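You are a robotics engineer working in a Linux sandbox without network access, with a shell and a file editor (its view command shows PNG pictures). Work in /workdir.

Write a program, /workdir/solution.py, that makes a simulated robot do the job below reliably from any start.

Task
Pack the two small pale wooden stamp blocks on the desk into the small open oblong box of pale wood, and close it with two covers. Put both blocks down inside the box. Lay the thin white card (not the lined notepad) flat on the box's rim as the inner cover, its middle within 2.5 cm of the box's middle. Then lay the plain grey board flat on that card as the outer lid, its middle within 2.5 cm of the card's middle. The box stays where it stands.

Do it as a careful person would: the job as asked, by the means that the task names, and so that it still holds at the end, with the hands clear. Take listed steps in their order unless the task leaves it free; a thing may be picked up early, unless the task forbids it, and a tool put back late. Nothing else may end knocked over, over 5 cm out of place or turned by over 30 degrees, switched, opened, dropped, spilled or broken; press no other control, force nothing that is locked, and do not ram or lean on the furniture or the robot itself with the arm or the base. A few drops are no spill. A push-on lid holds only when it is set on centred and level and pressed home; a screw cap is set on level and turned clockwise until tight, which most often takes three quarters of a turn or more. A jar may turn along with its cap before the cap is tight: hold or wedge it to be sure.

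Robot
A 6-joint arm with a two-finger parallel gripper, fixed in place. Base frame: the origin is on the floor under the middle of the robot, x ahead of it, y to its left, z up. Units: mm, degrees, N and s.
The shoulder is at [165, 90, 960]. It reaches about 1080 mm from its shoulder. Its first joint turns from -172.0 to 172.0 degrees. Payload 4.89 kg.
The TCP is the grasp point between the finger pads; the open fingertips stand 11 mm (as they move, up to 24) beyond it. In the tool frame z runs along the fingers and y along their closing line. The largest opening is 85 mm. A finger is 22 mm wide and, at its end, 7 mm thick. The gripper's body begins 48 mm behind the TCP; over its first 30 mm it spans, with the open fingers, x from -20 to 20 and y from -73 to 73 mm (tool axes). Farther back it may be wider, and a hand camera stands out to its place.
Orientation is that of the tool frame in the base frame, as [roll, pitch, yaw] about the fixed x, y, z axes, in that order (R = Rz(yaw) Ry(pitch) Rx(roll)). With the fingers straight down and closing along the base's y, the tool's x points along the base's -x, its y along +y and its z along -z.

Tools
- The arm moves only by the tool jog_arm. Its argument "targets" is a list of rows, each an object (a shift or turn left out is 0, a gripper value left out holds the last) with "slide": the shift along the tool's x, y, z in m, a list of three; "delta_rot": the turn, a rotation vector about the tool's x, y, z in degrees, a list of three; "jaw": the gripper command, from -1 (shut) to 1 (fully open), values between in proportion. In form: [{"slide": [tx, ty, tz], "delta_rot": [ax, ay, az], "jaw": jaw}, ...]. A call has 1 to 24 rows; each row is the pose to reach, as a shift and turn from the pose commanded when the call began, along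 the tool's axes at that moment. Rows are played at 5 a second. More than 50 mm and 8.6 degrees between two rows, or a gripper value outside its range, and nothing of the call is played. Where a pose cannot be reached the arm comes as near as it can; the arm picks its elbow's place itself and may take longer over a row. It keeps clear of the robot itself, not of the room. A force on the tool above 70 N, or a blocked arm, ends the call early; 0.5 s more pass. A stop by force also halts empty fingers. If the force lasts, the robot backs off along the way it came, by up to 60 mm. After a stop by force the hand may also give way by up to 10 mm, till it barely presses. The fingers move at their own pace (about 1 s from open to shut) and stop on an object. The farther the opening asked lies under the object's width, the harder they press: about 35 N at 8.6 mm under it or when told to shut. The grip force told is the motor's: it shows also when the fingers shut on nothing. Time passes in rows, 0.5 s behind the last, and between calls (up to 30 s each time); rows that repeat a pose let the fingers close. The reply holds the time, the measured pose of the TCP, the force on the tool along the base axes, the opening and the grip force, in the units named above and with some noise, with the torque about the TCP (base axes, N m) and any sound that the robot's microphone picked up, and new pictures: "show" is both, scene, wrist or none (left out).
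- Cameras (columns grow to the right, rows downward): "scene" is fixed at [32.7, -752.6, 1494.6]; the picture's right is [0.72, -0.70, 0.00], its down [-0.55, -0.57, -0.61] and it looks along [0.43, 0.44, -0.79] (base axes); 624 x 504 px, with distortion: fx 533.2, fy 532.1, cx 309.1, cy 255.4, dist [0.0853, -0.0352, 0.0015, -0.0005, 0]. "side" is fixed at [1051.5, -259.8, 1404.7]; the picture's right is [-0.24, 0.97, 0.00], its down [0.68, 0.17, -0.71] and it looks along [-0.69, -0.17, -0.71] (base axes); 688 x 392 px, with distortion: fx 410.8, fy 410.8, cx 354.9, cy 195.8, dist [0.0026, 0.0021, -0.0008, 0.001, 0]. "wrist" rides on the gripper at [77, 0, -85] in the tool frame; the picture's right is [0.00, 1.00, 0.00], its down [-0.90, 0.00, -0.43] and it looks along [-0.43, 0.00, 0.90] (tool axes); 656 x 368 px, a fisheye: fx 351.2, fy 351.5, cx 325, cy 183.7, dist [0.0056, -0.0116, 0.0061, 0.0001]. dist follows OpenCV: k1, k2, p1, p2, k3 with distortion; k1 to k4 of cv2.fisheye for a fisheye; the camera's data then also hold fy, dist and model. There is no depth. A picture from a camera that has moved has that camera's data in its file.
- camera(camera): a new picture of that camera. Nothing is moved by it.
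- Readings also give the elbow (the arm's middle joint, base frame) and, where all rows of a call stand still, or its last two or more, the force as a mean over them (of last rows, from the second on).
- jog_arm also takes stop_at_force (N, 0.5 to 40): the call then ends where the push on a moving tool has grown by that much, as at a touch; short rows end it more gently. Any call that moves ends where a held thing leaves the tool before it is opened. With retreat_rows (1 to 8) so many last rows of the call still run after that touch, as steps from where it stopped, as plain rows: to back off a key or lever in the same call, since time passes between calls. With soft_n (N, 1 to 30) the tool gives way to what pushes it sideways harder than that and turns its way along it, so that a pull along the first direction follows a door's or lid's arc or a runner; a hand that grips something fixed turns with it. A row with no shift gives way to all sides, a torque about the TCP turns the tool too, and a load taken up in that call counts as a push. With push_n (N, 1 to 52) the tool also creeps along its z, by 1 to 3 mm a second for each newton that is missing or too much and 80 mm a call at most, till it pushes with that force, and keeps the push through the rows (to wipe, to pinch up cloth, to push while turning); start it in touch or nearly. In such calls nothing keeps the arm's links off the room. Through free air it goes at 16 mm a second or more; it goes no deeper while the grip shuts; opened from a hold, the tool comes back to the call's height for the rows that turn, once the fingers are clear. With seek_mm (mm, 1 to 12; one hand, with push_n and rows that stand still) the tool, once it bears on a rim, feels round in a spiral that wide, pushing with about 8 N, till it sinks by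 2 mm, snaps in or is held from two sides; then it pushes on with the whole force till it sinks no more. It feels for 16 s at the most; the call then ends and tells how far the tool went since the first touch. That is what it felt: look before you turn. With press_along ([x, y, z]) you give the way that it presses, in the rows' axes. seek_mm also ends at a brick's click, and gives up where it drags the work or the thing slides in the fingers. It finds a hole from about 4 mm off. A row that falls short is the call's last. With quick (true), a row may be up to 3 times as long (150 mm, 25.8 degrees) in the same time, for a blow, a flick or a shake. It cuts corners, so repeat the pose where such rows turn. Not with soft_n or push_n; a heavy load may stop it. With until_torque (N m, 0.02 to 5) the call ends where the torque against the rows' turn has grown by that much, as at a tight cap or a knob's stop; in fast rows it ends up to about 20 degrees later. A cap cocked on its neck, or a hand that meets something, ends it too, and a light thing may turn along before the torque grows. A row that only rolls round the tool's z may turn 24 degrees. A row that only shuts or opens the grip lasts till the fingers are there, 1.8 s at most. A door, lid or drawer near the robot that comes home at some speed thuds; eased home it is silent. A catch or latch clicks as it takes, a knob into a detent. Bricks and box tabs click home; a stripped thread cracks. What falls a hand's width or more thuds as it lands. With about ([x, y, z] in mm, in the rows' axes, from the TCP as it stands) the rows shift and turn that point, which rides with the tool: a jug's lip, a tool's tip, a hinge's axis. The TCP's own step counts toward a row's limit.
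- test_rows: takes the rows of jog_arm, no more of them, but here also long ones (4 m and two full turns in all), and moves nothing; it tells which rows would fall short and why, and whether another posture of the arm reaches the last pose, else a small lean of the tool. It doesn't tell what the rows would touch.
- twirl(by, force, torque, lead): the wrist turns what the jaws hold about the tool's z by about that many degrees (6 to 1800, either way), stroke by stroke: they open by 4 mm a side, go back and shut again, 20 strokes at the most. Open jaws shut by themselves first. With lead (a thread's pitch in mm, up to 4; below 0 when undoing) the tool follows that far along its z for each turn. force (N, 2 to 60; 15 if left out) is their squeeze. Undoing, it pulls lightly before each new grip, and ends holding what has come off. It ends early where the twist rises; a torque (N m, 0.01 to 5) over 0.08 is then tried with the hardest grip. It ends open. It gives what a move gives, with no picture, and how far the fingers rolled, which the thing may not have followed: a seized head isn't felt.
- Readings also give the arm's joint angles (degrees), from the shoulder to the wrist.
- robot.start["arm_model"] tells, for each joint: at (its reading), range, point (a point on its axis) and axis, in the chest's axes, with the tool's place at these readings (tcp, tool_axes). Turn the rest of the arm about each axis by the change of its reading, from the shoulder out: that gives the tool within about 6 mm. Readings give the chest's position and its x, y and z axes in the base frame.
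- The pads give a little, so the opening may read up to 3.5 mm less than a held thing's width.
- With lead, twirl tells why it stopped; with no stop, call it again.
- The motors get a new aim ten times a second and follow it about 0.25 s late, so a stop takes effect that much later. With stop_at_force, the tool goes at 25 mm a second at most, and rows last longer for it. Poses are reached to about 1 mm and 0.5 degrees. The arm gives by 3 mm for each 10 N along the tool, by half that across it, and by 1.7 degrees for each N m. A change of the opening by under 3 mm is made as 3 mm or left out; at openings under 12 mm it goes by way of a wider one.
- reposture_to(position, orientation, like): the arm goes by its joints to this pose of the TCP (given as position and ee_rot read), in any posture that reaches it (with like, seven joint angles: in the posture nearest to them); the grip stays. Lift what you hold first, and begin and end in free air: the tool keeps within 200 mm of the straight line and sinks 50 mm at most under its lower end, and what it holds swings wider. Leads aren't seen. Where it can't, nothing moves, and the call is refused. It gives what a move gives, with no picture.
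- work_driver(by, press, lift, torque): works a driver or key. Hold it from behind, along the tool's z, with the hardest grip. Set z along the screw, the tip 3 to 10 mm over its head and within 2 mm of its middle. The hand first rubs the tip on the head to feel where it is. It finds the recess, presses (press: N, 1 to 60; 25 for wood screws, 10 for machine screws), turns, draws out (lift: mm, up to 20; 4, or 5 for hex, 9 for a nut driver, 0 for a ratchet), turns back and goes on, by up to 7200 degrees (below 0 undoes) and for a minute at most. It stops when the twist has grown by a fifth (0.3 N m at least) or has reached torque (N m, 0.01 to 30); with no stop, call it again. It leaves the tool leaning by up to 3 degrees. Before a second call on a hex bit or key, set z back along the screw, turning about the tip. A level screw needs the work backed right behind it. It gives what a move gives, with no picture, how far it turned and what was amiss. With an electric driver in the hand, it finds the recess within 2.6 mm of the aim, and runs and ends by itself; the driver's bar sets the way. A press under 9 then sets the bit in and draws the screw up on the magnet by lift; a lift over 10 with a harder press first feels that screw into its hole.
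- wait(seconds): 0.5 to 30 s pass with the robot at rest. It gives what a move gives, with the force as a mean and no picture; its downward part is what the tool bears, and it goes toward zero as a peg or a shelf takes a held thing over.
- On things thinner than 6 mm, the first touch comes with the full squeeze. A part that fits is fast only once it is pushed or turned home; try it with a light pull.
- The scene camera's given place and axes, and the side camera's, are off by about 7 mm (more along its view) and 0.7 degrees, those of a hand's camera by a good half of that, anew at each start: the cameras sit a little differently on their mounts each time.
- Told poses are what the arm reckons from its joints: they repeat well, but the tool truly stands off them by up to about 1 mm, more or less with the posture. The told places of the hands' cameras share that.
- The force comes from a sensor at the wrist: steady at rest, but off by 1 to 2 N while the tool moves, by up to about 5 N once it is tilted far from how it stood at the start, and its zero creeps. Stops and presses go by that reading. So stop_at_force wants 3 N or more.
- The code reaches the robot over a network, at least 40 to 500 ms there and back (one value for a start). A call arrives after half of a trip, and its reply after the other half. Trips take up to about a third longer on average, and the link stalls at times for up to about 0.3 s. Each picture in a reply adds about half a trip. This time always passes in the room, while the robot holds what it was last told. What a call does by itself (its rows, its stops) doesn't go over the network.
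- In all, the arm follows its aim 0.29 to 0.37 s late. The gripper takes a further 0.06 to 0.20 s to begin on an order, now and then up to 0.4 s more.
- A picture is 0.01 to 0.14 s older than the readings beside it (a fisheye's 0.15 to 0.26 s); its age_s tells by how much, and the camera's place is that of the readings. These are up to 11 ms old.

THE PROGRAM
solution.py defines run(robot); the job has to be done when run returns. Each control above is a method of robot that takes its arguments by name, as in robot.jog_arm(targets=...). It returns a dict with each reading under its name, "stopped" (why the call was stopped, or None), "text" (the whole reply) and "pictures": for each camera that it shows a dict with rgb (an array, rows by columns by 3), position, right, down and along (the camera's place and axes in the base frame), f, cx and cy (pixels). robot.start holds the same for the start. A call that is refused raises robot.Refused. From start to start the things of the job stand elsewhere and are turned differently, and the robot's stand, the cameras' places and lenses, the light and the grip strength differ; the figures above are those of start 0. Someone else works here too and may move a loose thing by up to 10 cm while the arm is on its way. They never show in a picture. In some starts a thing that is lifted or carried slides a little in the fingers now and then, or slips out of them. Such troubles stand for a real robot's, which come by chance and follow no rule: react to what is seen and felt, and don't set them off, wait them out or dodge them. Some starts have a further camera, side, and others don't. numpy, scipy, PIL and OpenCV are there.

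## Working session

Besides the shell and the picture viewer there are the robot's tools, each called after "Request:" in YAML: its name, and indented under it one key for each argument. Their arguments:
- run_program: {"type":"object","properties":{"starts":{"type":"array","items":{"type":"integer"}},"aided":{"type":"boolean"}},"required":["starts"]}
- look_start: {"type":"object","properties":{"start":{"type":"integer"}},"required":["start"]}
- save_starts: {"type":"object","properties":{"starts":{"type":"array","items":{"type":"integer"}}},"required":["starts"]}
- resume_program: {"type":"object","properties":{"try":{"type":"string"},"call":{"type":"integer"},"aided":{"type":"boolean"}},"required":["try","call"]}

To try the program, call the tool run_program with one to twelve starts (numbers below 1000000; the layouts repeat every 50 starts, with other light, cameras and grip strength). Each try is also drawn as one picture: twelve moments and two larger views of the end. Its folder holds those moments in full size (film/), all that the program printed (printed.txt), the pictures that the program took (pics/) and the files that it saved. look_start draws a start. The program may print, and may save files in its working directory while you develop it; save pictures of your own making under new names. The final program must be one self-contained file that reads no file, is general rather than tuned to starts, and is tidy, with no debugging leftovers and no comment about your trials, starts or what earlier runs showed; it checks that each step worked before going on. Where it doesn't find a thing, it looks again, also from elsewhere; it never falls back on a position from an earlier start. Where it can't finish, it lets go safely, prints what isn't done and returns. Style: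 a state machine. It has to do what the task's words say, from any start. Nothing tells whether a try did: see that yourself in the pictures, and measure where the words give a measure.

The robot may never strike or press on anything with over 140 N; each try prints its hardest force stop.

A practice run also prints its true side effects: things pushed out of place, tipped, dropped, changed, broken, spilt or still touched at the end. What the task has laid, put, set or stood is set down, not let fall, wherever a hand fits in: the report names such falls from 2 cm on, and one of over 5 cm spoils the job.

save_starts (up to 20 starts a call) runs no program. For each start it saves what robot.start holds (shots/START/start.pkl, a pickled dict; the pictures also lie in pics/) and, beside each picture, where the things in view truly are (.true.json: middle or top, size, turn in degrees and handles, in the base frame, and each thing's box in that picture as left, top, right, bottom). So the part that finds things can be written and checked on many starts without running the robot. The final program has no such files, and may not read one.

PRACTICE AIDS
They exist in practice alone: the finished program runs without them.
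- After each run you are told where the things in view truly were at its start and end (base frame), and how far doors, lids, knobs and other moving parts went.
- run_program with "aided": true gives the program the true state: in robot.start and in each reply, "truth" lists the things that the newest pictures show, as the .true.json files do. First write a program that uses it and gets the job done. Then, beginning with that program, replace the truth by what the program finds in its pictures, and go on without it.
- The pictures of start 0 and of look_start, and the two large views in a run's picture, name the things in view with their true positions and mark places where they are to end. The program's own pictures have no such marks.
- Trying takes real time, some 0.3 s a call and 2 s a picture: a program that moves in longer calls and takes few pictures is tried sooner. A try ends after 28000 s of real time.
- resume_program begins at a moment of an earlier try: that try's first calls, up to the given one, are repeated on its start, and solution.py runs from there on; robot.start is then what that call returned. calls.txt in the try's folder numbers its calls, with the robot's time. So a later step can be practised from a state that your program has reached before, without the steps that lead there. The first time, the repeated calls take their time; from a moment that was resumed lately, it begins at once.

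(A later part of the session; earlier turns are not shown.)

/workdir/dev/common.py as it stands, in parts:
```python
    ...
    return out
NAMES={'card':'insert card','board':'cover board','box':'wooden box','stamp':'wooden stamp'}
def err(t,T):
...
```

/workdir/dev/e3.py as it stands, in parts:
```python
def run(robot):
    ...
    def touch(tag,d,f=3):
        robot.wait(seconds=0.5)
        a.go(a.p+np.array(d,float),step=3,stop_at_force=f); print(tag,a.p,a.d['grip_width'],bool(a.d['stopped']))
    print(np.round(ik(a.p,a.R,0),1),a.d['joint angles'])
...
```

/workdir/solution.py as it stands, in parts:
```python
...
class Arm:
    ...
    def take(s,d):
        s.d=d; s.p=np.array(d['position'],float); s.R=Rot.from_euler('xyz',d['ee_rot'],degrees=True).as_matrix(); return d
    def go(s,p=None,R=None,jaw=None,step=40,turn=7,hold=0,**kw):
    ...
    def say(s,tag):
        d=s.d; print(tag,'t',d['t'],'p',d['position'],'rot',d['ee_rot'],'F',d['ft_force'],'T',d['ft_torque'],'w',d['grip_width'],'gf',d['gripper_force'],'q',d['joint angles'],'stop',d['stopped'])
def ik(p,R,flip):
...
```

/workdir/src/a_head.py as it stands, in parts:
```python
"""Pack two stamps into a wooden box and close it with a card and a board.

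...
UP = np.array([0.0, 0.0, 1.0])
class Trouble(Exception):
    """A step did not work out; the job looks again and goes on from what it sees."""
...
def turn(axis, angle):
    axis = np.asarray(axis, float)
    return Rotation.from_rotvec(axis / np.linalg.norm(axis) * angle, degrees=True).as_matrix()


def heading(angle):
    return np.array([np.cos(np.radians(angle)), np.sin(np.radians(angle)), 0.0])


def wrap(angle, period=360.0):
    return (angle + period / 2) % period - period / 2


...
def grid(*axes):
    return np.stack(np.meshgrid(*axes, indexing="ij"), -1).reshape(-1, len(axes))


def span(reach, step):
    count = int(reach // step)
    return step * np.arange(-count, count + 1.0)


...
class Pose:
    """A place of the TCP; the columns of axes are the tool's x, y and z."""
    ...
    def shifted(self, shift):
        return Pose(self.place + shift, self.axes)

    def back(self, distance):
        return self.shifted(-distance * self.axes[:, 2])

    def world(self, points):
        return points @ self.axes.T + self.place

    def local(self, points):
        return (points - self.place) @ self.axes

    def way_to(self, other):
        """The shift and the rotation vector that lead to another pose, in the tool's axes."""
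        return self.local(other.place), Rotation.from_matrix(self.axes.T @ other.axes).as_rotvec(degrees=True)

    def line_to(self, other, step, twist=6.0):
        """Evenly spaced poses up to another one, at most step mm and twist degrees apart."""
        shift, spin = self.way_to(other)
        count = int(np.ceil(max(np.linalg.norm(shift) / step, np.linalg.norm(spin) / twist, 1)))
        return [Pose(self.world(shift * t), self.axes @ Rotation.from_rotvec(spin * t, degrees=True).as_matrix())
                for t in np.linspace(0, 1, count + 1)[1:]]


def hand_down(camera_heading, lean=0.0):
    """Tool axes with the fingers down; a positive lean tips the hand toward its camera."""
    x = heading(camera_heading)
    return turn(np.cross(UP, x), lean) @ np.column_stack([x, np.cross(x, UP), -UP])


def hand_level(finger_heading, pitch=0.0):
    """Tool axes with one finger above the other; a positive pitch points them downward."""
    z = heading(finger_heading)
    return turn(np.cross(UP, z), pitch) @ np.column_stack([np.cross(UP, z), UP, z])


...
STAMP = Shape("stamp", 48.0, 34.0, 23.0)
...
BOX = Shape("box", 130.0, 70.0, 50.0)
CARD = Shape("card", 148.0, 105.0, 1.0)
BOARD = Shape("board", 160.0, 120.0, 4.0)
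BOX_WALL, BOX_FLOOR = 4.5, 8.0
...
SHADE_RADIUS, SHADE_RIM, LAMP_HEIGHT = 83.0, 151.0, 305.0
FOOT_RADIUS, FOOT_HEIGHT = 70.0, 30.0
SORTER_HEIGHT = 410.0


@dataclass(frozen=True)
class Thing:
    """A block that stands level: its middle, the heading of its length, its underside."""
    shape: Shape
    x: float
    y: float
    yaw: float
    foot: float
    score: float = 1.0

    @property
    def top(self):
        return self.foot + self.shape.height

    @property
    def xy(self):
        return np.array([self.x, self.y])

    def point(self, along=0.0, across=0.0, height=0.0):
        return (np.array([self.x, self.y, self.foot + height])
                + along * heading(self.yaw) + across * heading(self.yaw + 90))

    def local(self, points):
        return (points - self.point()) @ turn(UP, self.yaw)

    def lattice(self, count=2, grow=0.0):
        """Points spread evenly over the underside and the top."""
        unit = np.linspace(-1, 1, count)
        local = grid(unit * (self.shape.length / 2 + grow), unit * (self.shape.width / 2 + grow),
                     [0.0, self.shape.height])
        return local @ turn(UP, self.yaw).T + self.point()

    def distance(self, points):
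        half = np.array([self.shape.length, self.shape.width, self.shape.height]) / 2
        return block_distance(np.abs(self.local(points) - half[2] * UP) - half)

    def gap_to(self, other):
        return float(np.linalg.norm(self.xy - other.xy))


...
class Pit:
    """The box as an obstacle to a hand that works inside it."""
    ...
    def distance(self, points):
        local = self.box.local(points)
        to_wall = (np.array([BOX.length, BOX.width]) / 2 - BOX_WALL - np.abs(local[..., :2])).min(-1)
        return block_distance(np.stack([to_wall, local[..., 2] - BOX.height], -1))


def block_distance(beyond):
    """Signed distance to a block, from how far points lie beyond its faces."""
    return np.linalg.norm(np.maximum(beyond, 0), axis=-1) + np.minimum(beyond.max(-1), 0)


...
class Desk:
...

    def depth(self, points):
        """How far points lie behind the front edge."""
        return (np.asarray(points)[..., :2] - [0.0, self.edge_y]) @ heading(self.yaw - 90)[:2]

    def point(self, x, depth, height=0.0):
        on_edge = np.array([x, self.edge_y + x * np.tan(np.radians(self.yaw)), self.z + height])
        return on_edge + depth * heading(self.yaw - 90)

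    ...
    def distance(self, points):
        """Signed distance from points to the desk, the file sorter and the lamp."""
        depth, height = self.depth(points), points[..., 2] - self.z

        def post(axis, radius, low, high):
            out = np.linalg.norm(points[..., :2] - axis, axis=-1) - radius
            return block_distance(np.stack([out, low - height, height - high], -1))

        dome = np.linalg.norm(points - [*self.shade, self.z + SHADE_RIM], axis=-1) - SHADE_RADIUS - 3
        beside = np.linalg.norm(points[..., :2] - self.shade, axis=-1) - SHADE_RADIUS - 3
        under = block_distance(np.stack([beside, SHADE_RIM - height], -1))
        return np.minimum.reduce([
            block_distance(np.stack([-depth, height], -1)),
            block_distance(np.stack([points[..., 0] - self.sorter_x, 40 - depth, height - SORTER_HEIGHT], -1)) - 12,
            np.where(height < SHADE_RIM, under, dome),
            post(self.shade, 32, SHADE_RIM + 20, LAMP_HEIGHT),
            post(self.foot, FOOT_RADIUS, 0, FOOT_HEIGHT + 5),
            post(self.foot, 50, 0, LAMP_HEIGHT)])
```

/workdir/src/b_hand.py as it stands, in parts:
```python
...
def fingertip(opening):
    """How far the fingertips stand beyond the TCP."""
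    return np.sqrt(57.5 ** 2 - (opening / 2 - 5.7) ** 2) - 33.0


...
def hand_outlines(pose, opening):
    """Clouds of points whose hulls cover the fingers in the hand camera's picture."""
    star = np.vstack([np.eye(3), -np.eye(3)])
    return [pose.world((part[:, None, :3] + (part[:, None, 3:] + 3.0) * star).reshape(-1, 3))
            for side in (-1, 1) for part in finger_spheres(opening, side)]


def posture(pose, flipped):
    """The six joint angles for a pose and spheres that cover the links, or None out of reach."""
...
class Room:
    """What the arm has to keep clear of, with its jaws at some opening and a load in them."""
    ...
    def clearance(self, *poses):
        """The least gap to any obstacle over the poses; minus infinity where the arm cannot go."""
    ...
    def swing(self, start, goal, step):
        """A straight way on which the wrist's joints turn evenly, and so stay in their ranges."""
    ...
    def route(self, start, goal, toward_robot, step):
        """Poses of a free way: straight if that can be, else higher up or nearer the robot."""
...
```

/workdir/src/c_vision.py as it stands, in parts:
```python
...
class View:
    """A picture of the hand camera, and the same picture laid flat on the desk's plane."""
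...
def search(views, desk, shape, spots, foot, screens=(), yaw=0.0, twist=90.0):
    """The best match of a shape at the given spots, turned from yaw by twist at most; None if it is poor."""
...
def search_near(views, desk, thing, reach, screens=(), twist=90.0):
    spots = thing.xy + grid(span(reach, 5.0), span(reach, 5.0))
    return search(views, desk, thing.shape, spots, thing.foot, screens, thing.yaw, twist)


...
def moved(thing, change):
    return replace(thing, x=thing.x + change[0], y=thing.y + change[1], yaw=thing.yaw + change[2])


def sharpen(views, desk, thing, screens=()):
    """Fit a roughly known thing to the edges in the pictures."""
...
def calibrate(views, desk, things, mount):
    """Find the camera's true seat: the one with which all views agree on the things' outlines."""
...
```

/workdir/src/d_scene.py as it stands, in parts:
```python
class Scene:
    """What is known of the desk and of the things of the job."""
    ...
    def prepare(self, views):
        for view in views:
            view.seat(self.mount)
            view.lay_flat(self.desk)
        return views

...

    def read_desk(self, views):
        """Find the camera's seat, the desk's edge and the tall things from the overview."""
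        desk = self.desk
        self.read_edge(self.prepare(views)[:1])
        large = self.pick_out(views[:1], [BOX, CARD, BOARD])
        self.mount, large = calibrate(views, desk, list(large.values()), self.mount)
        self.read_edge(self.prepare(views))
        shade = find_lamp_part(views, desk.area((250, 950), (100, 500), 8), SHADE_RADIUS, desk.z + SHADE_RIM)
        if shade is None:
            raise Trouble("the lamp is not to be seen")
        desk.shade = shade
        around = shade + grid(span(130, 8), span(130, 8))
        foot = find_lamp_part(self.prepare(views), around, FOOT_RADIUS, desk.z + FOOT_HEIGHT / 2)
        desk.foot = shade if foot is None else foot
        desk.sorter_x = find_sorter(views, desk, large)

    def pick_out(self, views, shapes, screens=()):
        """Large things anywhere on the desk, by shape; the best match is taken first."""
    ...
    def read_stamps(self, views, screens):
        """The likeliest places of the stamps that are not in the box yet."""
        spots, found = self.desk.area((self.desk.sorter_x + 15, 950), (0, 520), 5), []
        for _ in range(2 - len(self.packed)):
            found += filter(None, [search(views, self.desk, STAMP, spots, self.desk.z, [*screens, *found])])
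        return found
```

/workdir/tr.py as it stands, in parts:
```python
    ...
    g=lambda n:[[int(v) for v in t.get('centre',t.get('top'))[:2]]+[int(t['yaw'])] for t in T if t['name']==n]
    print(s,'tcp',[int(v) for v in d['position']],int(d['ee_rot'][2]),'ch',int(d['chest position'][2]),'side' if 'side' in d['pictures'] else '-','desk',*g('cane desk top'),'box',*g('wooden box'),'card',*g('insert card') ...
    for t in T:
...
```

```bash
cd /workdir; sed -i 's/self.read_edge(self.prepare(views)\[:1\])/self.read_edge(self.prepare(views)[:2])/' src/d_scene.py
python3 - <<'E'
a=open('src/a_head.py').read()
a=a.replace("- SHADE_RADIUS - 3\n","- SHADE_RADIUS - LAMP_BERTH\n")
a=a.replace("under = block_distance(np.stack([beside, SHADE_RIM - height], -1))","under = block_distance(np.stack([beside, SHADE_RIM - LAMP_BERTH - height], -1))")
a=a.replace("SORTER_HEIGHT = 410.0\n","SORTER_HEIGHT = 410.0\nLAMP_BERTH = 7.0\n")
a=a.replace('''    def world(self, points):''','''    def turned(self, pivot, axis, angle):
        spin = turn(axis, angle)
        return Pose(pivot + spin @ (self.place - pivot), spin @ self.axes)

    def world(self, points):''')
a=a.replace('''def wrap(angle''','''def bearing(way):
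    return float(np.degrees(np.arctan2(way[1], way[0])))


def wrap(angle''')
a=a.replace('''    def gap_to(self, other):''','''    def reach(self, way):
        """How far it extends from its middle in a level direction."""
        return float(((self.lattice() - self.point()) @ way).max())

    def at(self, point, yaw):
        return replace(self, x=point[0], y=point[1], foot=point[2], yaw=yaw)

    def gap_to(self, other):''')
a=a.replace('''    def depth(self, points):
        """How far points lie behind the front edge."""
        return (np.asarray(points)[..., :2] - [0.0, self.edge_y]) @ heading(self.yaw - 90)[:2]
''','''    @property
    def inward(self):
        return heading(self.yaw - 90)

    def depth(self, points):
        """How far points lie behind the front edge."""
        return (np.asarray(points)[..., :2] - [0.0, self.edge_y]) @ self.inward[:2]
''').replace("return on_edge + depth * heading(self.yaw - 90)","return on_edge + depth * self.inward")
open('src/a_head.py','w').write(a)
E
cat > src/e_plan.py <<'E'


# ---------------------------------------------------------------- planning

MARGIN = 3.0            # the least gap that a plan may leave to anything
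LEANS = (0, 8, -8, 14, -14, 20, -20, 26, -26, 32, -32, 38, -38)
APPROACH = 65.0         # how far before its work the hand lines up
RELEASE = 5.0           # by how much the jaws open to let a stamp go
SLOT = STAMP.width + RELEASE + 2 * FINGER_THICK + 8.0    # the length of box needed to set a stamp down
SLIDE_OPENING, TAKE_OPENING = 60.0, 30.0
OVERHANG, BITE = 26.0, 15.0     # how far a cover is slid over the edge, and how much of it is gripped
LAY_SHORT = 5.0         # a cover is laid that much toward the hand, to leave the lower finger room


@dataclass(frozen=True)
class Hold:
    """A thing as it lay when the hand took it, the hand's pose then, and the width between the pads."""
    thing: Thing
    pose: Pose
    width: float

    def load(self):
        return self.pose.local(self.thing.lattice(5))

    def pose_for(self, goal):
        """The hand's pose that puts the thing in the place of goal."""
        middle = self.thing.point()
        return self.pose.turned(middle, UP, goal.yaw - self.thing.yaw).shifted(goal.point() - middle)


def fingertips_at(point, axes, opening):
    """The pose that brings the fingertips' lowest edge to a point."""
    return Pose(point - axes @ [-FINGER_HALF * np.sign(round(axes[2, 0], 3)), 0, fingertip(opening)], axes)


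def pinch(stamp, quarter, lean):
    """A hold from above; the camera stands over one of the stamp's four sides."""
    width = stamp.shape.length if quarter % 2 else stamp.shape.width
    axes = hand_down(stamp.yaw + 90 * quarter, lean)
    tips = max(8.0, 4.5 + FINGER_HALF * np.sin(np.radians(abs(lean))))
    return Hold(stamp, Pose(stamp.point(height=tips + 6 * -axes[2, 2]) - (fingertip(width) - 6) * axes[:, 2], axes), width)


def roll_cost(pose):
    """Small for poses in which the wrist is not turned far."""
    found = posture(pose, False)
    return abs(found[0][5]) / 20 if found else np.inf


def viewpoints(scene, thing, distance, flipped):
    """Poses from which the hand camera has a thing in sight, the best first."""
    room, target = Room([scene.desk], JAW_OPEN, flipped=flipped), thing.point(height=thing.shape.height)
    if flipped:
        hands = [hand_level(scene.desk.yaw + aim, pitch) for aim, pitch in product((-90, -70, -50), (35, 50, 65, 80))]
    else:
        hands = [hand_down(scene.desk.yaw + aim, lean) for aim, lean in product(range(0, 360, 45), (0, 15))]
    ranked = []
    for axes, angle in product(hands, (13.0, 24.0)):
        sight = axes @ turn([0, -1, 0], angle) @ UP
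        pose = Pose(target - distance * sight - axes @ CAMERA, axes)
        if room.clearance(pose) > 15:
            corners = thing.lattice(3, grow=10.0) + 5 * UP
            rays = corners + np.linspace(0.1, 1, 12)[:, None, None] * (pose.world(CAMERA) - corners)
            hidden = (scene.desk.distance(rays).min(0) < 0).mean()
            slant = np.degrees(np.arccos(-sight[2]))
            ranked.append((slant + 150 * hidden + (0 if flipped else roll_cost(pose)), pose))
    return [pose for _, pose in sorted(ranked, key=lambda entry: entry[0])]


def free_spots(scene, near, but=()):
    """Places on the open desk, well away from everything, the nearest first."""
    desk = scene.desk
    spots = np.array([desk.point(x, depth) for x, depth in grid(np.arange(280, 620, 20), np.arange(70, 230, 20))])
    room = np.min([thing.distance(spots) for thing in scene.things(*but)] + [desk.distance(spots + 150 * UP) - 40], 0)
    cost = np.linalg.norm(spots[:, :2] - near, axis=1) + 10 * np.maximum(75 - room, 0)
    return spots[np.argsort(cost)[:12]]


def free_stretch(box, stamp):
    """The longer of the two stretches that a stamp leaves free along the box: (stamp's end, wall's end)."""
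    along = box.local(stamp.point())[0]
    side = 1.0 if along > 0 else -1.0
    return along - side * stamp.reach(heading(box.yaw)), -side * (BOX.length / 2 - BOX_WALL)


def slots(scene, stamp):
    """Places for a stamp in the box; it lies across, so that the fingers fit in beside it."""
    box = scene.box
    alongs = [np.mean(free_stretch(box, scene.packed[0]))] if scene.packed else [-18.0, 18.0]
    return [stamp.at(box.point(along, 0, BOX_FLOOR), box.yaw + side) for along, side in product(alongs, (90, -90))]


def can_set_down(scene, hold, goal):
    inside = goal.foot > scene.desk.z + 1
    others = [Pit(scene.box), *scene.packed] if inside else scene.things(hold.thing)
    pose = hold.pose_for(goal)
    room = Room([scene.desk, *others], hold.width + RELEASE)
    return room.clearance(pose, *pose.line_to(pose.shifted(APPROACH * UP), 15)) > MARGIN


def plan_stamp(scene, stamp):
    """(quarter, lean, opening, goal): into the box if one hold serves at both ends, else to a free spot."""
    grips = []
    for lean, quarter in product(LEANS, range(4)):
        hold = pinch(stamp, quarter, lean)
        way = [hold.pose, *hold.pose.line_to(hold.pose.back(APPROACH), 15)]
        for play in (16.0, 10.0):
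            if Room([scene.desk, *scene.things(stamp)], hold.width + play).clearance(*way) > MARGIN:
                cost = abs(lean) + roll_cost(hold.pose) + 16 - play
                grips.append((cost, quarter, lean, hold.width + play, hold))
                break
    grips.sort(key=lambda grip: grip[0])
    aside = [stamp.at(spot, scene.box.yaw + side) for spot in free_spots(scene, stamp.xy, [stamp]) for side in (90, -90)]
    for goals, quarters in ((slots(scene, stamp), (0, 2)), (aside, range(4))):
        for _, quarter, lean, opening, hold in grips:
            for goal in sorted(goals[:6], key=lambda place: roll_cost(hold.pose_for(place))):
                if quarter in quarters and can_set_down(scene, hold, goal):
                    return quarter, lean, opening, goal
    raise Trouble("the hand cannot get at a stamp")


def plan_shove(scene):
    """The poses between which the shut fingers push the packed stamp to the box's end."""
    box, stamp = scene.box, scene.packed[0]
    face, wall = free_stretch(box, stamp)
    side = -np.sign(wall)
    last = BOX.length / 2 - BOX_WALL - 3.5 - 2 * stamp.reach(heading(box.yaw)) - FINGER_THICK
    ends = face - side * (FINGER_THICK + 7.0), side * last
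    for lean, aim in product(LEANS, (90, -90)):
        axes = hand_down(box.yaw + aim, lean)
        start, end = (fingertips_at(box.point(along, 0, BOX_FLOOR + 3.5), axes, 0.0) for along in ends)
        way = [pose.shifted(height * UP) for pose, height in product((start, end), (0, 20, 40, APPROACH))]
        if Room([scene.desk, Pit(box)], 0.0).clearance(*way) > MARGIN:
            return start, end
    raise Trouble("the fingers cannot get into the box")


def edge_hold(desk, cover):
    """A level hold on the side of a cover that looks at the robot: the card's long one, the board's short one."""
    aim = cover.yaw + (90 if cover.shape is CARD else 0)
    aim = desk.yaw - 90 + wrap(aim - desk.yaw + 90, 180)
    way, thickness = heading(aim), cover.shape.height
    place = cover.point(height=thickness / 2) - (cover.reach(way) - BITE + fingertip(thickness)) * way
    return Hold(cover, Pose(place, hand_level(aim)), thickness)


def can_take(scene, cover, others):
    """Whether a level hand gets round the cover's overhang and can lift it."""
    hold = edge_hold(scene.desk, cover)
    pose, lifted = hold.pose, hold.pose.shifted(90 * UP)
    above = np.vstack([cover.lattice(9) + height * UP for height in (0, 25, 50)])
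    return (Room([scene.desk, *others], TAKE_OPENING, flipped=True).clearance(pose, pose.back(45), lifted) > 6.0
            and all(other.distance(above).min() > 4.0 for other in others if other.top > cover.top + 5))


def plan_slide(scene, cover):
    """The hand's poses, corner by corner, that slide a cover to a place where it can be taken."""
    desk, others = scene.desk, scene.things(cover)
    squared = cover.yaw + wrap(desk.yaw + (0 if cover.shape is CARD else 90) - cover.yaw, 180)
    depth = replace(cover, yaw=squared).reach(desk.inward) - OVERHANG

    def gap(place):
        rim = place.lattice(9)
        return min(desk.distance(rim + 30 * UP).min() - 10, *(other.distance(rim).min() for other in others))

    def between(one, two):
        count = int(one.gap_to(two) / 12 + abs(two.yaw - one.yaw) / 8) + 2
        return [one.at(one.point() + (two.point() - one.point()) * t, one.yaw + (two.yaw - one.yaw) * t)
                for t in np.linspace(0, 1, count)]

    stations = [cover.at(desk.point(x, depth), squared) for x in (cover.x, *range(360, 800, 20))]
    stations = [place for place in stations if gap(place) > 12 and can_take(scene, moved(place, [-12, 0, 0]), others)]
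    corners = [cover.at(spot, cover.yaw) for spot in
               (desk.point(x, deep) for x, deep in grid(np.arange(200, 700, 40), np.arange(90, 230, 30)))]
    ways = [[cover, *corner, station] for station in stations for corner in [[]] + [[place] for place in corners]]
    ways.sort(key=lambda way: sum(one.gap_to(two) for one, two in zip(way, way[1:])) + 30 * len(way))
    least = min(gap(cover) - 1.5, 8.0)
    room = Room([desk, *others], SLIDE_OPENING)
    for way in ways[:400]:
        places = [place for one, two in zip(way, way[1:]) for place in between(one, two)]
        if all(gap(place) > least for place in places):
            for lean, aim, aside in product(LEANS, (90, 0, 180, 270), (0.0, 25.0)):
                press = cover.point(height=cover.shape.height) + aside * heading(desk.yaw)
                hold = Hold(cover, fingertips_at(press, hand_down(desk.yaw + aim, lean), SLIDE_OPENING), SLIDE_OPENING)
                if room.clearance(*(hold.pose_for(place).shifted(height * UP)
                                    for height in (10, APPROACH) for place in places[::2] + places[-1:])) > 8.0:
                    return [hold.pose_for(place) for place in way]
    raise Trouble(f"there is no way to slide the {cover.shape.name} to the edge")


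def plan_lay(scene, hold):
    """(pose, opening, goal) to lay the held cover; the hand points down a little if the desk is in its way."""
    cover, aim = hold.thing, bearing(hold.pose.axes[:, 2])
    support = scene.laid.get(CARD, scene.box)
    square = aim + wrap(support.yaw - 90 - aim, 180)
    obstacles = [scene.desk, *scene.things(cover)]
    for askew, pitch in sorted(product(span(88, 4), range(0, 28, 3)), key=lambda pair: abs(pair[0]) + pair[1]):
        way = heading(square + askew)
        middle = support.point(height=support.shape.height + 1.5)
        goal = cover.at(middle - LAY_SHORT * way, cover.yaw + square + askew - aim)
        pose = hold.pose_for(goal).turned(middle + support.reach(way) * way, np.cross(UP, way), pitch)
        raised = (support.reach(way) + LAY_SHORT + goal.reach(way)) * np.sin(np.radians(pitch))
        opening = min(hold.width + 14 + 2 * raised, JAW_OPEN)
        if (Room(obstacles, hold.width, flipped=True).clearance(pose, pose.shifted(30 * UP)) > MARGIN
                and Room([scene.desk], hold.width, hold.load(), True).clearance(pose) > MARGIN
                and Room(obstacles, opening, flipped=True).clearance(pose, pose.shifted(-40 * way)) > MARGIN):
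            return pose, opening, replace(goal, foot=support.top)
    raise Trouble(f"the hand cannot bring the {cover.shape.name} over the box")
E
cat > src/f_arm.py <<'E'


# ---------------------------------------------------------------- moving

class Arm:
    """Moves the TCP through poses that are given in the base frame."""

    def __init__(self, robot):
        self.robot = robot
        self.read(robot.start)

    def read(self, reply):
        self.pose = Pose(np.array(reply["position"], float),
                         Rotation.from_euler("xyz", reply["ee_rot"], degrees=True).as_matrix())
        self.opening = float(np.clip(reply["grip_width"], 0.0, JAW_OPEN))
        self.flipped = reply["joint angles"][5] < 0
        return reply["stopped"]

    def play(self, poses, opening=None, **options):
        """Go through the poses and tell why the arm stopped early, if it did."""
        jaw = {} if opening is None else {"jaw": float(2 * opening / JAW_OPEN - 1)}
        for first in range(0, len(poses), 23):
            part = poses[first:first + 23]
            ways = [self.pose.way_to(pose) for pose in part + part[-1:]]
            rows = [{"slide": (shift / 1000).tolist(), "delta_rot": spin.tolist(), **jaw} for shift, spin in ways]
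            stopped = self.read(self.robot.jog_arm(targets=rows, **options))
            if stopped:
                return stopped
            shift, spin = self.pose.way_to(part[-1])
            if np.linalg.norm(shift) > 10 or np.linalg.norm(spin) > 4:
                raise Trouble("the arm fell short of a pose")
        return None

    def follow(self, poses, opening=None, **options):
        stopped = self.play(poses, opening, **options)
        if stopped:
            raise Trouble(f"the arm was stopped: {stopped}")

    def move(self, goal, step=20.0, opening=None):
        self.follow(self.pose.line_to(goal, step), opening)

    def feel(self, goal, step, force=4.0):
        """Go straight on until the hand touches something; tell how far short of the goal it is."""
        self.play(self.pose.line_to(goal, step), stop_at_force=force)
        return float(np.linalg.norm(goal.place - self.pose.place))

    def grip(self, opening):
        self.play([self.pose], opening)

    def reposture(self, goal, flipped):
        joints = np.insert(posture(goal, flipped)[0], 2, 0.0)
        self.read(self.robot.reposture_to(position=goal.place.tolist(), like=joints.tolist(),
                                          orientation=Rotation.from_matrix(goal.axes).as_euler("xyz", degrees=True).tolist()))
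        if self.flipped != flipped:
            raise Trouble("the wrist did not turn over")

    def view(self, load=None):
        picture = self.robot.camera(camera="wrist")["pictures"]["wrist"]
        return View(picture, hand_outlines(self.pose, self.opening) + ([] if load is None else [self.pose.world(load)]))
E
cat > src/g_job.py <<'E'


# ---------------------------------------------------------------- the job

# High above everything on the desk: (x, y, z, heading of the camera, lean).
OVERVIEW = ((380, -550, 1130, 90, -8), (300, -400, 1165, 90, 0), (560, -440, 1110, 40, -10), (480, -630, 1120, 180, 0))
LOOK_DISTANCE = {"stamp": 200.0, "box": 240.0, "card": 290.0, "board": 310.0}
WELL_CENTRED = 17.0
MOST_VISITS = 12


class State(Enum):
    MAP_DESK = auto()
    SURVEY = auto()
    CHECK_BOX = auto()
    MAKE_ROOM = auto()
    TAKE_STAMP = auto()
    PUT_STAMP = auto()
    SLIDE_COVER = auto()
    TAKE_COVER = auto()
    LAY_COVER = auto()
    CHECK_COVER = auto()
    RECOVER = auto()
    DONE = auto()


class Job:
    """The state machine: each state is the method of its name and returns the next state."""

    def __init__(self, robot):
        self.arm, self.scene = Arm(robot), Scene()
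        self.setbacks = (Trouble, robot.Refused)
        self.visits = Counter()
        self.mapped = False
        self.hold = self.goal = None

    def run(self):
        state = State.MAP_DESK
        while state is not State.DONE and self.visits[state] < MOST_VISITS:
            self.visits[state] += 1
            try:
                state = getattr(self, state.name.lower())()
            except self.setbacks as setback:
                print(f"{state.name}: {setback}")
                state = State.RECOVER
        try:
            self.let_go()
            self.park()
        except self.setbacks as setback:
            print(f"could not park: {setback}")
        print("done" if state is State.DONE else "not done")

    # -- getting about and looking

    def travel(self, goal, opening=None):
        arm, scene, hold = self.arm, self.scene, self.hold
        obstacles = [scene.desk, *scene.things()]
        room = Room(obstacles, max(arm.opening, opening or 0.0), hold and hold.load(), arm.flipped)
        way = room.route(arm.pose, goal, -scene.desk.inward, 25.0 if hold else 42.0)
        if way is None:
            raise Trouble("there is no free way for the arm")
        arm.follow(way, opening)

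    def turn_wrist(self, flipped):
        """Change between the posture that points down and the one that holds things level."""
        if self.arm.flipped != flipped:
            hub = self.scene.desk.point(520, -130, 265)
            poses = {False: Pose(hub, hand_down(90)), True: Pose(hub, hand_level(-65))}
            self.travel(poses[not flipped])
            self.arm.reposture(poses[flipped], flipped)

    def park(self):
        if self.mapped:
            self.turn_wrist(False)
            self.travel(Pose(self.scene.desk.point(450, -100, 280), hand_down(90)), JAW_OPEN)

    def overview(self):
        arm, views = self.arm, {}
        poses = [Pose(np.array(stop[:3], float), hand_down(*stop[3:])) for stop in OVERVIEW]
        if self.mapped:
            self.turn_wrist(False)
            self.travel(poses[1], JAW_OPEN)
        else:
            arm.move(arm.pose.shifted(max(poses[1].place[2] - arm.pose.place[2], 0) * UP), 40.0, JAW_OPEN)
            arm.move(Pose(poses[1].place, arm.pose.axes), 42.0)
        for index in (1, 2, 0, 3):
            arm.follow(Room([], JAW_OPEN).swing(arm.pose, poses[index], 42.0))
            views[index] = arm.view()
        return [views[index] for index in sorted(views)]

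    def look_at(self, thing, attempt=0):
        poses = viewpoints(self.scene, thing, LOOK_DISTANCE[thing.shape.name], self.arm.flipped)
        if not poses:
            raise Trouble(f"there is no place from which to see the {thing.shape.name}")
        self.travel(poses[3 * attempt % len(poses)], JAW_OPEN)
        return self.scene.prepare([self.arm.view()])

    def locate(self, thing):
        """Where a thing is now; if one look does not show it, others from elsewhere follow."""
        for attempt in range(3):
            found = self.scene.recognise(self.look_at(thing, attempt), thing)
            if found:
                return found
        raise Trouble(f"the {thing.shape.name} is not where it was")

    def let_go(self):
        """Put back what the hand still holds, and get clear."""
        arm, hold = self.arm, self.hold
        if hold and arm.opening > max(hold.width - 4.0, 0.5):
            arm.feel(arm.pose.shifted(15 * UP), 5.0, 15.0)
            self.travel(hold.pose.shifted(APPROACH * UP))
            arm.feel(hold.pose, 4.0)
            arm.grip(hold.width + 12.0)
        self.hold = None
        if arm.flipped:
            arm.feel(arm.pose.shifted(-45 * self.scene.desk.inward), 5.0, 15.0)
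        elif arm.pose.place[2] < self.scene.desk.z + 100:
            arm.feel(arm.pose.shifted(50 * UP), 5.0, 15.0)

    # -- the states

    def map_desk(self):
        """Learn the desk, feel its height, and calibrate the camera from near by."""
        arm, scene = self.arm, self.scene
        views = self.overview()
        scene.read_desk(views)
        scene.read_things(views)
        self.mapped = True
        spot = free_spots(scene, np.array([450.0, scene.desk.edge_y]))[0]
        touch = fingertips_at(spot, hand_down(90), 0.0)
        self.travel(touch.shifted(APPROACH * UP), 0.0)
        arm.feel(touch.shifted(10 * UP), 5.0)
        if arm.feel(touch.shifted(-25 * UP), 1.5) < 1.5:
            raise Trouble("the fingers found no desk")
        scene.set_height(arm.pose.place[2] - fingertip(0.0))
        arm.move(arm.pose.shifted(APPROACH * UP))
        for thing in (scene.box, *scene.loose):
            views += self.look_at(thing)
        scene.recalibrate(views)
        return State.CHECK_BOX

    def survey(self):
        self.scene.read_things(self.scene.prepare(self.overview()))
        return State.CHECK_COVER if self.scene.laid else State.CHECK_BOX

    def check_box(self):
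        scene = self.scene
        expected = len(scene.packed)
        for attempt in range(3):
            views = self.look_at(scene.box, attempt)
            if scene.recognise(views, scene.box) and len(scene.read_packed(views)) >= expected:
                break
        else:
            raise Trouble("the box does not hold what it should")
        if len(scene.packed) == 2:
            return State.SLIDE_COVER
        if scene.packed and abs(np.subtract(*free_stretch(scene.box, scene.packed[0]))) < SLOT:
            return State.MAKE_ROOM
        return State.TAKE_STAMP

    def make_room(self):
        arm = self.arm
        start, end = plan_shove(self.scene)
        self.travel(start.shifted(APPROACH * UP), 0.0)
        if arm.feel(start, 4.0) > 3.0:
            raise Trouble("the fingers met something on their way into the box")
        arm.feel(end, 2.5)
        arm.move(arm.pose.shifted(0.15 * (start.place - end.place)))
        arm.move(arm.pose.shifted(APPROACH * UP))
        return State.CHECK_BOX

    def take_stamp(self):
        arm, scene = self.arm, self.scene
        if not scene.loose:
            raise Trouble("a stamp is missing")
        stamp = self.locate(scene.loose[0])
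        quarter, lean, opening, self.goal = plan_stamp(scene, stamp)
        self.travel(pinch(stamp, quarter, lean).pose.back(APPROACH), opening)
        now = scene.recognise(scene.prepare([arm.view()]), stamp)
        if not now or now.gap_to(stamp) > 6 or abs(now.yaw - stamp.yaw) > 8:
            return State.TAKE_STAMP
        hold = pinch(now, quarter, lean)
        arm.move(hold.pose.back(APPROACH - 15))
        if arm.feel(hold.pose, 4.0) > 3.0:
            raise Trouble("the fingers met something beside the stamp")
        arm.grip(0.0)
        if abs(arm.opening + 1.0 - hold.width) > 3.5:
            arm.grip(opening)
            raise Trouble("the fingers did not close on the stamp")
        self.hold = hold
        scene.loose.remove(now)
        arm.move(hold.pose.back(APPROACH), 10.0)
        return State.PUT_STAMP

    def put_stamp(self):
        arm, scene, hold, goal = self.arm, self.scene, self.hold, self.goal
        pose = hold.pose_for(goal)
        self.travel(pose.shifted(APPROACH * UP))
        arm.view(hold.load())
        arm.move(pose.shifted(50 * UP))
        if arm.feel(pose.shifted(8 * UP), 3.0) > 3.0:
            raise Trouble("the stamp met something on its way down")
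        arm.feel(pose.shifted(-2 * UP), 1.2, 3.0)
        arm.grip(hold.width + RELEASE)
        self.hold = None
        (scene.packed if goal.foot > scene.desk.z + 1 else scene.loose).insert(0, goal)
        arm.move(arm.pose.shifted(APPROACH * UP), 10.0)
        return State.CHECK_BOX if goal in scene.packed else State.TAKE_STAMP

    def next_cover(self):
        shape = BOARD if CARD in self.scene.laid else CARD
        if shape not in self.scene.lying:
            raise Trouble(f"the {shape.name} is missing")
        return self.scene.lying[shape]

    def slide_cover(self):
        """Slide the next cover under two fingertips until it overhangs the desk's edge."""
        arm, scene = self.arm, self.scene
        cover = self.locate(self.next_cover())
        if can_take(scene, cover, scene.things(cover)):
            return State.TAKE_COVER
        corners = plan_slide(scene, cover)
        self.travel(corners[0].shifted(APPROACH * UP), SLIDE_OPENING)
        arm.move(corners[0].shifted(12 * UP))
        if not 2.0 < arm.feel(corners[0].shifted(-6 * UP), 1.5) < 10.0:
            raise Trouble(f"the fingertips did not come down on the {cover.shape.name}")
        way = [corners[0]] * 3 + [pose for one, two in zip(corners, corners[1:]) for pose in one.line_to(two, 6.0, 3.0)]
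        for first in range(0, len(way), 23):
            level = [pose.shifted((arm.pose.place[2] - pose.place[2]) * UP) for pose in way[first:first + 23]]
            arm.follow(level, push_n=6.0, press_along=(-UP @ arm.pose.axes).tolist())
        arm.move(arm.pose.shifted(APPROACH * UP))
        middle, spin = cover.point(), bearing(corners[-1].axes[:, 1]) - bearing(corners[0].axes[:, 1])
        scene.lying[cover.shape] = cover.at(corners[-1].world(corners[0].local(middle)), cover.yaw + spin)
        return State.SLIDE_COVER

    def take_cover(self):
        arm, scene = self.arm, self.scene
        self.turn_wrist(True)
        cover = self.locate(self.next_cover())
        if not can_take(scene, cover, scene.things(cover)):
            raise Trouble(f"the {cover.shape.name} does not overhang the edge any more")
        hold = edge_hold(scene.desk, cover)
        pose = hold.pose.shifted(0.8 * UP)
        self.travel(pose.back(45), TAKE_OPENING)
        if arm.feel(pose, 4.0, 5.0) > 3.0:
            raise Trouble(f"the fingers met something at the {cover.shape.name}")
        arm.grip(0.0)
        if abs(arm.opening - hold.width) > max(0.55, hold.width / 2):
            arm.grip(TAKE_OPENING)
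            raise Trouble(f"the fingers did not close on the {cover.shape.name}")
        self.hold = hold
        del scene.lying[cover.shape]
        arm.move(pose.shifted(85 * UP), 10.0)
        return State.LAY_COVER

    def lay_cover(self):
        arm, scene = self.arm, self.scene
        pose, opening, goal = plan_lay(scene, self.hold)
        self.travel(pose.shifted(30 * UP))
        if arm.feel(pose, 2.5, 5.0) > 4.0:
            raise Trouble(f"the {goal.shape.name} met something on its way down")
        arm.grip(opening)
        self.hold, scene.laid[goal.shape] = None, goal
        arm.move(arm.pose.shifted(-40 * heading(bearing(pose.axes[:, 2]))), 5.0)
        return State.CHECK_COVER

    def check_cover(self):
        scene = self.scene
        self.turn_wrist(False)
        shape = BOARD if BOARD in scene.laid else CARD
        cover = self.locate(scene.laid[shape])
        support = scene.laid[CARD] if shape is BOARD else scene.box
        if cover.gap_to(support) > WELL_CENTRED:
            raise Trouble(f"the {shape.name} lies off the middle")
        return State.DONE if shape is BOARD else State.SLIDE_COVER

    def recover(self):
        self.let_go()
        return State.SURVEY if self.mapped else State.MAP_DESK


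def run(robot):
    Job(robot).run()
E
cat >> src/d_scene.py <<'E'

    def read_things(self, views):
        """Find afresh what lies on the desk and on the box."""
        self.laid = self.read_laid(views) if len(self.packed) == 2 else {}
        wanted = [shape for shape in (CARD, BOARD) if shape not in self.laid] + [BOX] * (not self.laid)
        found = self.pick_out(views, wanted, [self.box, *self.laid.values()] if self.laid else [])
        found = {shape: sharpen(views, self.desk, thing) for shape, thing in found.items()}
        if not self.laid:
            if BOX not in found:
                raise Trouble("the box is not to be seen")
            self.box = found.pop(BOX)
        self.lying = found
        self.loose = self.read_stamps(views, [self.box])

    def read_laid(self, views):
        """The covers that lie on the box; the board hides most of the card."""
        spots = self.box.xy + grid(span(70, 5), span(70, 5))
        board = search(views, self.desk, BOARD, spots, self.box.top + CARD.height)
        if board and board.score > GOOD_MATCH and CARD in self.laid:
            return {CARD: self.laid[CARD], BOARD: board}
        card = search(views, self.desk, CARD, spots, self.box.top)
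        return {CARD: card} if card and card.score > GOOD_MATCH else {}

    def read_packed(self, views):
        """The stamps that show in the box."""
        box, found = self.box, []
        spots = np.array([box.point(*spot)[:2] for spot in grid(span(45, 3), span(15, 3))])
        for _ in range(2):
            match = search(views, self.desk, STAMP, spots, box.foot + BOX_FLOOR, [Pit(box), *found])
            if match:
                found.append(match)
        self.packed = found
        return found

    def recognise(self, views, thing):
        """Find a known thing again, near its last place, and note where it is now."""
        screens = [other for other in self.things(thing, *self.packed) if other.top > thing.top - 1]
        match = search_near(views, self.desk, thing, 110.0, screens)
        if not match or match.score < 0.62:
            return None
        match = sharpen(views, self.desk, match, screens)
        self.update(thing, match)
        return match

    def update(self, old, new):
        if self.box is old:
            self.box = new
        self.loose = [new if stamp is old else stamp for stamp in self.loose]
        for covers in (self.lying, self.laid):
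            if covers.get(old.shape) is old:
                covers[old.shape] = new

    def set_height(self, z):
        for thing in self.things():
            self.update(thing, replace(thing, foot=thing.foot + z - self.desk.z))
        self.desk.z = z

    def recalibrate(self, views):
        things = self.things()
        self.mount, fitted = calibrate(self.prepare(views), self.desk, things, self.mount)
        for old, new in zip(things, fitted):
            self.update(old, new)
E
cat > dev/hook.py <<'E'


# ======== dev hook ========
import pickle as _pk, time as _tm, traceback as _tb
_N={'card':'insert card','board':'cover board','box':'wooden box','stamp':'wooden stamp'}
_LOG=open('log.txt','w'); _T={}; _VIEWS=[]; _CALLS=[0]; _NOW=[0.0]
def _log(*a):
    print(*a,file=_LOG,flush=True)
def _err(t):
    if t is None: return 'None'
    s='%s@(%.0f,%.0f,%.0f,y%.0f) s%.2f'%(t.shape.name,t.x,t.y,t.foot,t.yaw,t.score)
    c=_T.get(_N[t.shape.name])
    if not c: return s
    c=min(c,key=lambda u:np.hypot(u['centre'][0]-t.x,u['centre'][1]-t.y))
    return s+' e(%.1f %.1f %.1f)'%(t.x-c['centre'][0],t.y-c['centre'][1],wrap(t.yaw-c['yaw']-(90 if t.shape is BOARD else 0),180))
class _Spy:
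    def __init__(s,r): s._r=r; s.start=r.start; s.Refused=r.Refused; s._note(r.start)
    def _note(s,d):
        new={}
        for t in d.get('truth') or []:
            if t['name'] in _N.values(): new.setdefault(t['name'],[]).append(t)
        for k,v in new.items():
            f=lambda L:[(u['centre'],u['yaw'],u['tilt']) for u in L]
            if not all(x in f(_T.get(k,[])) for x in f(v)): _log('      truth',k,f(v))
        _T.update(new)
    def __getattr__(s,name):
        fn=getattr(s._r,name)
        def call(**kw):
            _CALLS[0]+=1
            d=fn(**kw); _NOW[0]=d.get('t',_NOW[0])
            if 'position' in d:
                _log('   #%d %s n%d %s t%.0f p%s F%s w%.1f q%s %s'%(_CALLS[0],name[:3],len(kw.get('targets',[])),{k:v for k,v in kw.items() if k in('stop_at_force','push_n')} or '',d['t'],d['position'],d['ft_force'],d['grip_width'],[int(x) for x in np.delete(d['joint angles'],2)],d['stopped'] or ''))
                for line in d['text'].split('\n'):
                    if line.split(':')[0] not in ('t','position','ee_rot','ft_force','ft_torque','grip_width','gripper_force','joint angles','elbow','chest position','chest axes','stopped','truth'): _log('      |',line[:200])
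            else: _log('   #%d %s'%(_CALLS[0],name))
            s._note(d)
            return d
        return call
def _wrap(cls,name,after):
    old=getattr(cls,name)
    def new(self,*a,**k):
        r=old(self,*a,**k); after(self,r,*a); return r
    setattr(cls,name,new)
_wrap(Scene,'recognise',lambda s,r,v,t:_log('  recognise',t.shape.name,_err(r)))
_wrap(Scene,'read_packed',lambda s,r,v:_log('  packed',*[_err(t) for t in r]))
_wrap(Scene,'read_things',lambda s,r,v:_log('  things',*[_err(t) for t in s.things()]))
_wrap(Scene,'recalibrate',lambda s,r,v:_log('  recal',np.round(s.mount,1),'z',s.desk.z,*[_err(t) for t in s.things()]))
_wrap(Scene,'read_desk',lambda s,r,v:_log('  desk',s.desk,np.round(s.mount,1)))
def _saveview(arm,view,*a):
    import copy
    _VIEWS.append(dict(call=_CALLS[0],state=_STATE[0],place=arm.pose.place,axes=arm.pose.axes,opening=arm.opening,picture=view.picture,parts=view.hand_parts,truth=copy.deepcopy(_T),
        desk=dict(vars(_JOB[0].scene.desk)),mount=_JOB[0].scene.mount,things=[(t.shape.name,t.x,t.y,t.yaw,t.foot) for t in _JOB[0].scene.things()]))
_wrap(Arm,'view',_saveview)
_STATE=['']; _JOB=[None]; _SEQ=[]
def _state(name):
    old=getattr(Job,name)
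    def new(self):
        _STATE[0]=name; _SEQ.append(''.join(w[0] for w in name.split('_')).upper() if name!='check_cover' else 'CC'); _log('==',name,'call',_CALLS[0],'t',_NOW[0])
        try: return old(self)
        except self.setbacks as e: _log('!!',repr(e)); raise
    setattr(Job,name,new)
for _s in State:
    if hasattr(Job,_s.name.lower()): _state(_s.name.lower())
def _spyfn(name,show):
    old=globals()[name]
    def new(*a,**k):
        r=old(*a,**k); _log('  ',name,show(r)); return r
    globals()[name]=new
_spyfn('plan_stamp',lambda r:r[:3]+(_err(r[3]),))
_spyfn('plan_slide',lambda r:([p.place.round().tolist() for p in r],r[0].axes[:,2].round(2),round(bearing(r[0].axes[:,0]))))
_spyfn('plan_lay',lambda r:(r[0].place.round(1),r[0].axes[:,2].round(2),r[1]))
def run(robot):
    t0=_tm.time(); job=_JOB[0]=Job(_Spy(robot))
    try: job.run()
    except Exception: _log(_tb.format_exc()); print(_tb.format_exc()[-600:])
    print(' '.join(_SEQ),'| t %.0f calls %d pics %d real %.0f'%(_NOW[0],_CALLS[0],len(_VIEWS),_tm.time()-t0))
    _pk.dump(_VIEWS,open('views.pkl','wb'))
E
cat > build.sh <<'E'
#!/bin/bash
# build.sh [dev]
cd /workdir; cat src/[a-z]_*.py > solution.py; [ "$1" = dev ] && cat dev/hook.py >> solution.py; python3 -m py_compile solution.py && wc -l solution.py; rm -rf __pycache__
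E
chmod +x build.sh; ./build.sh dev
```

```text
1453 solution.py
```

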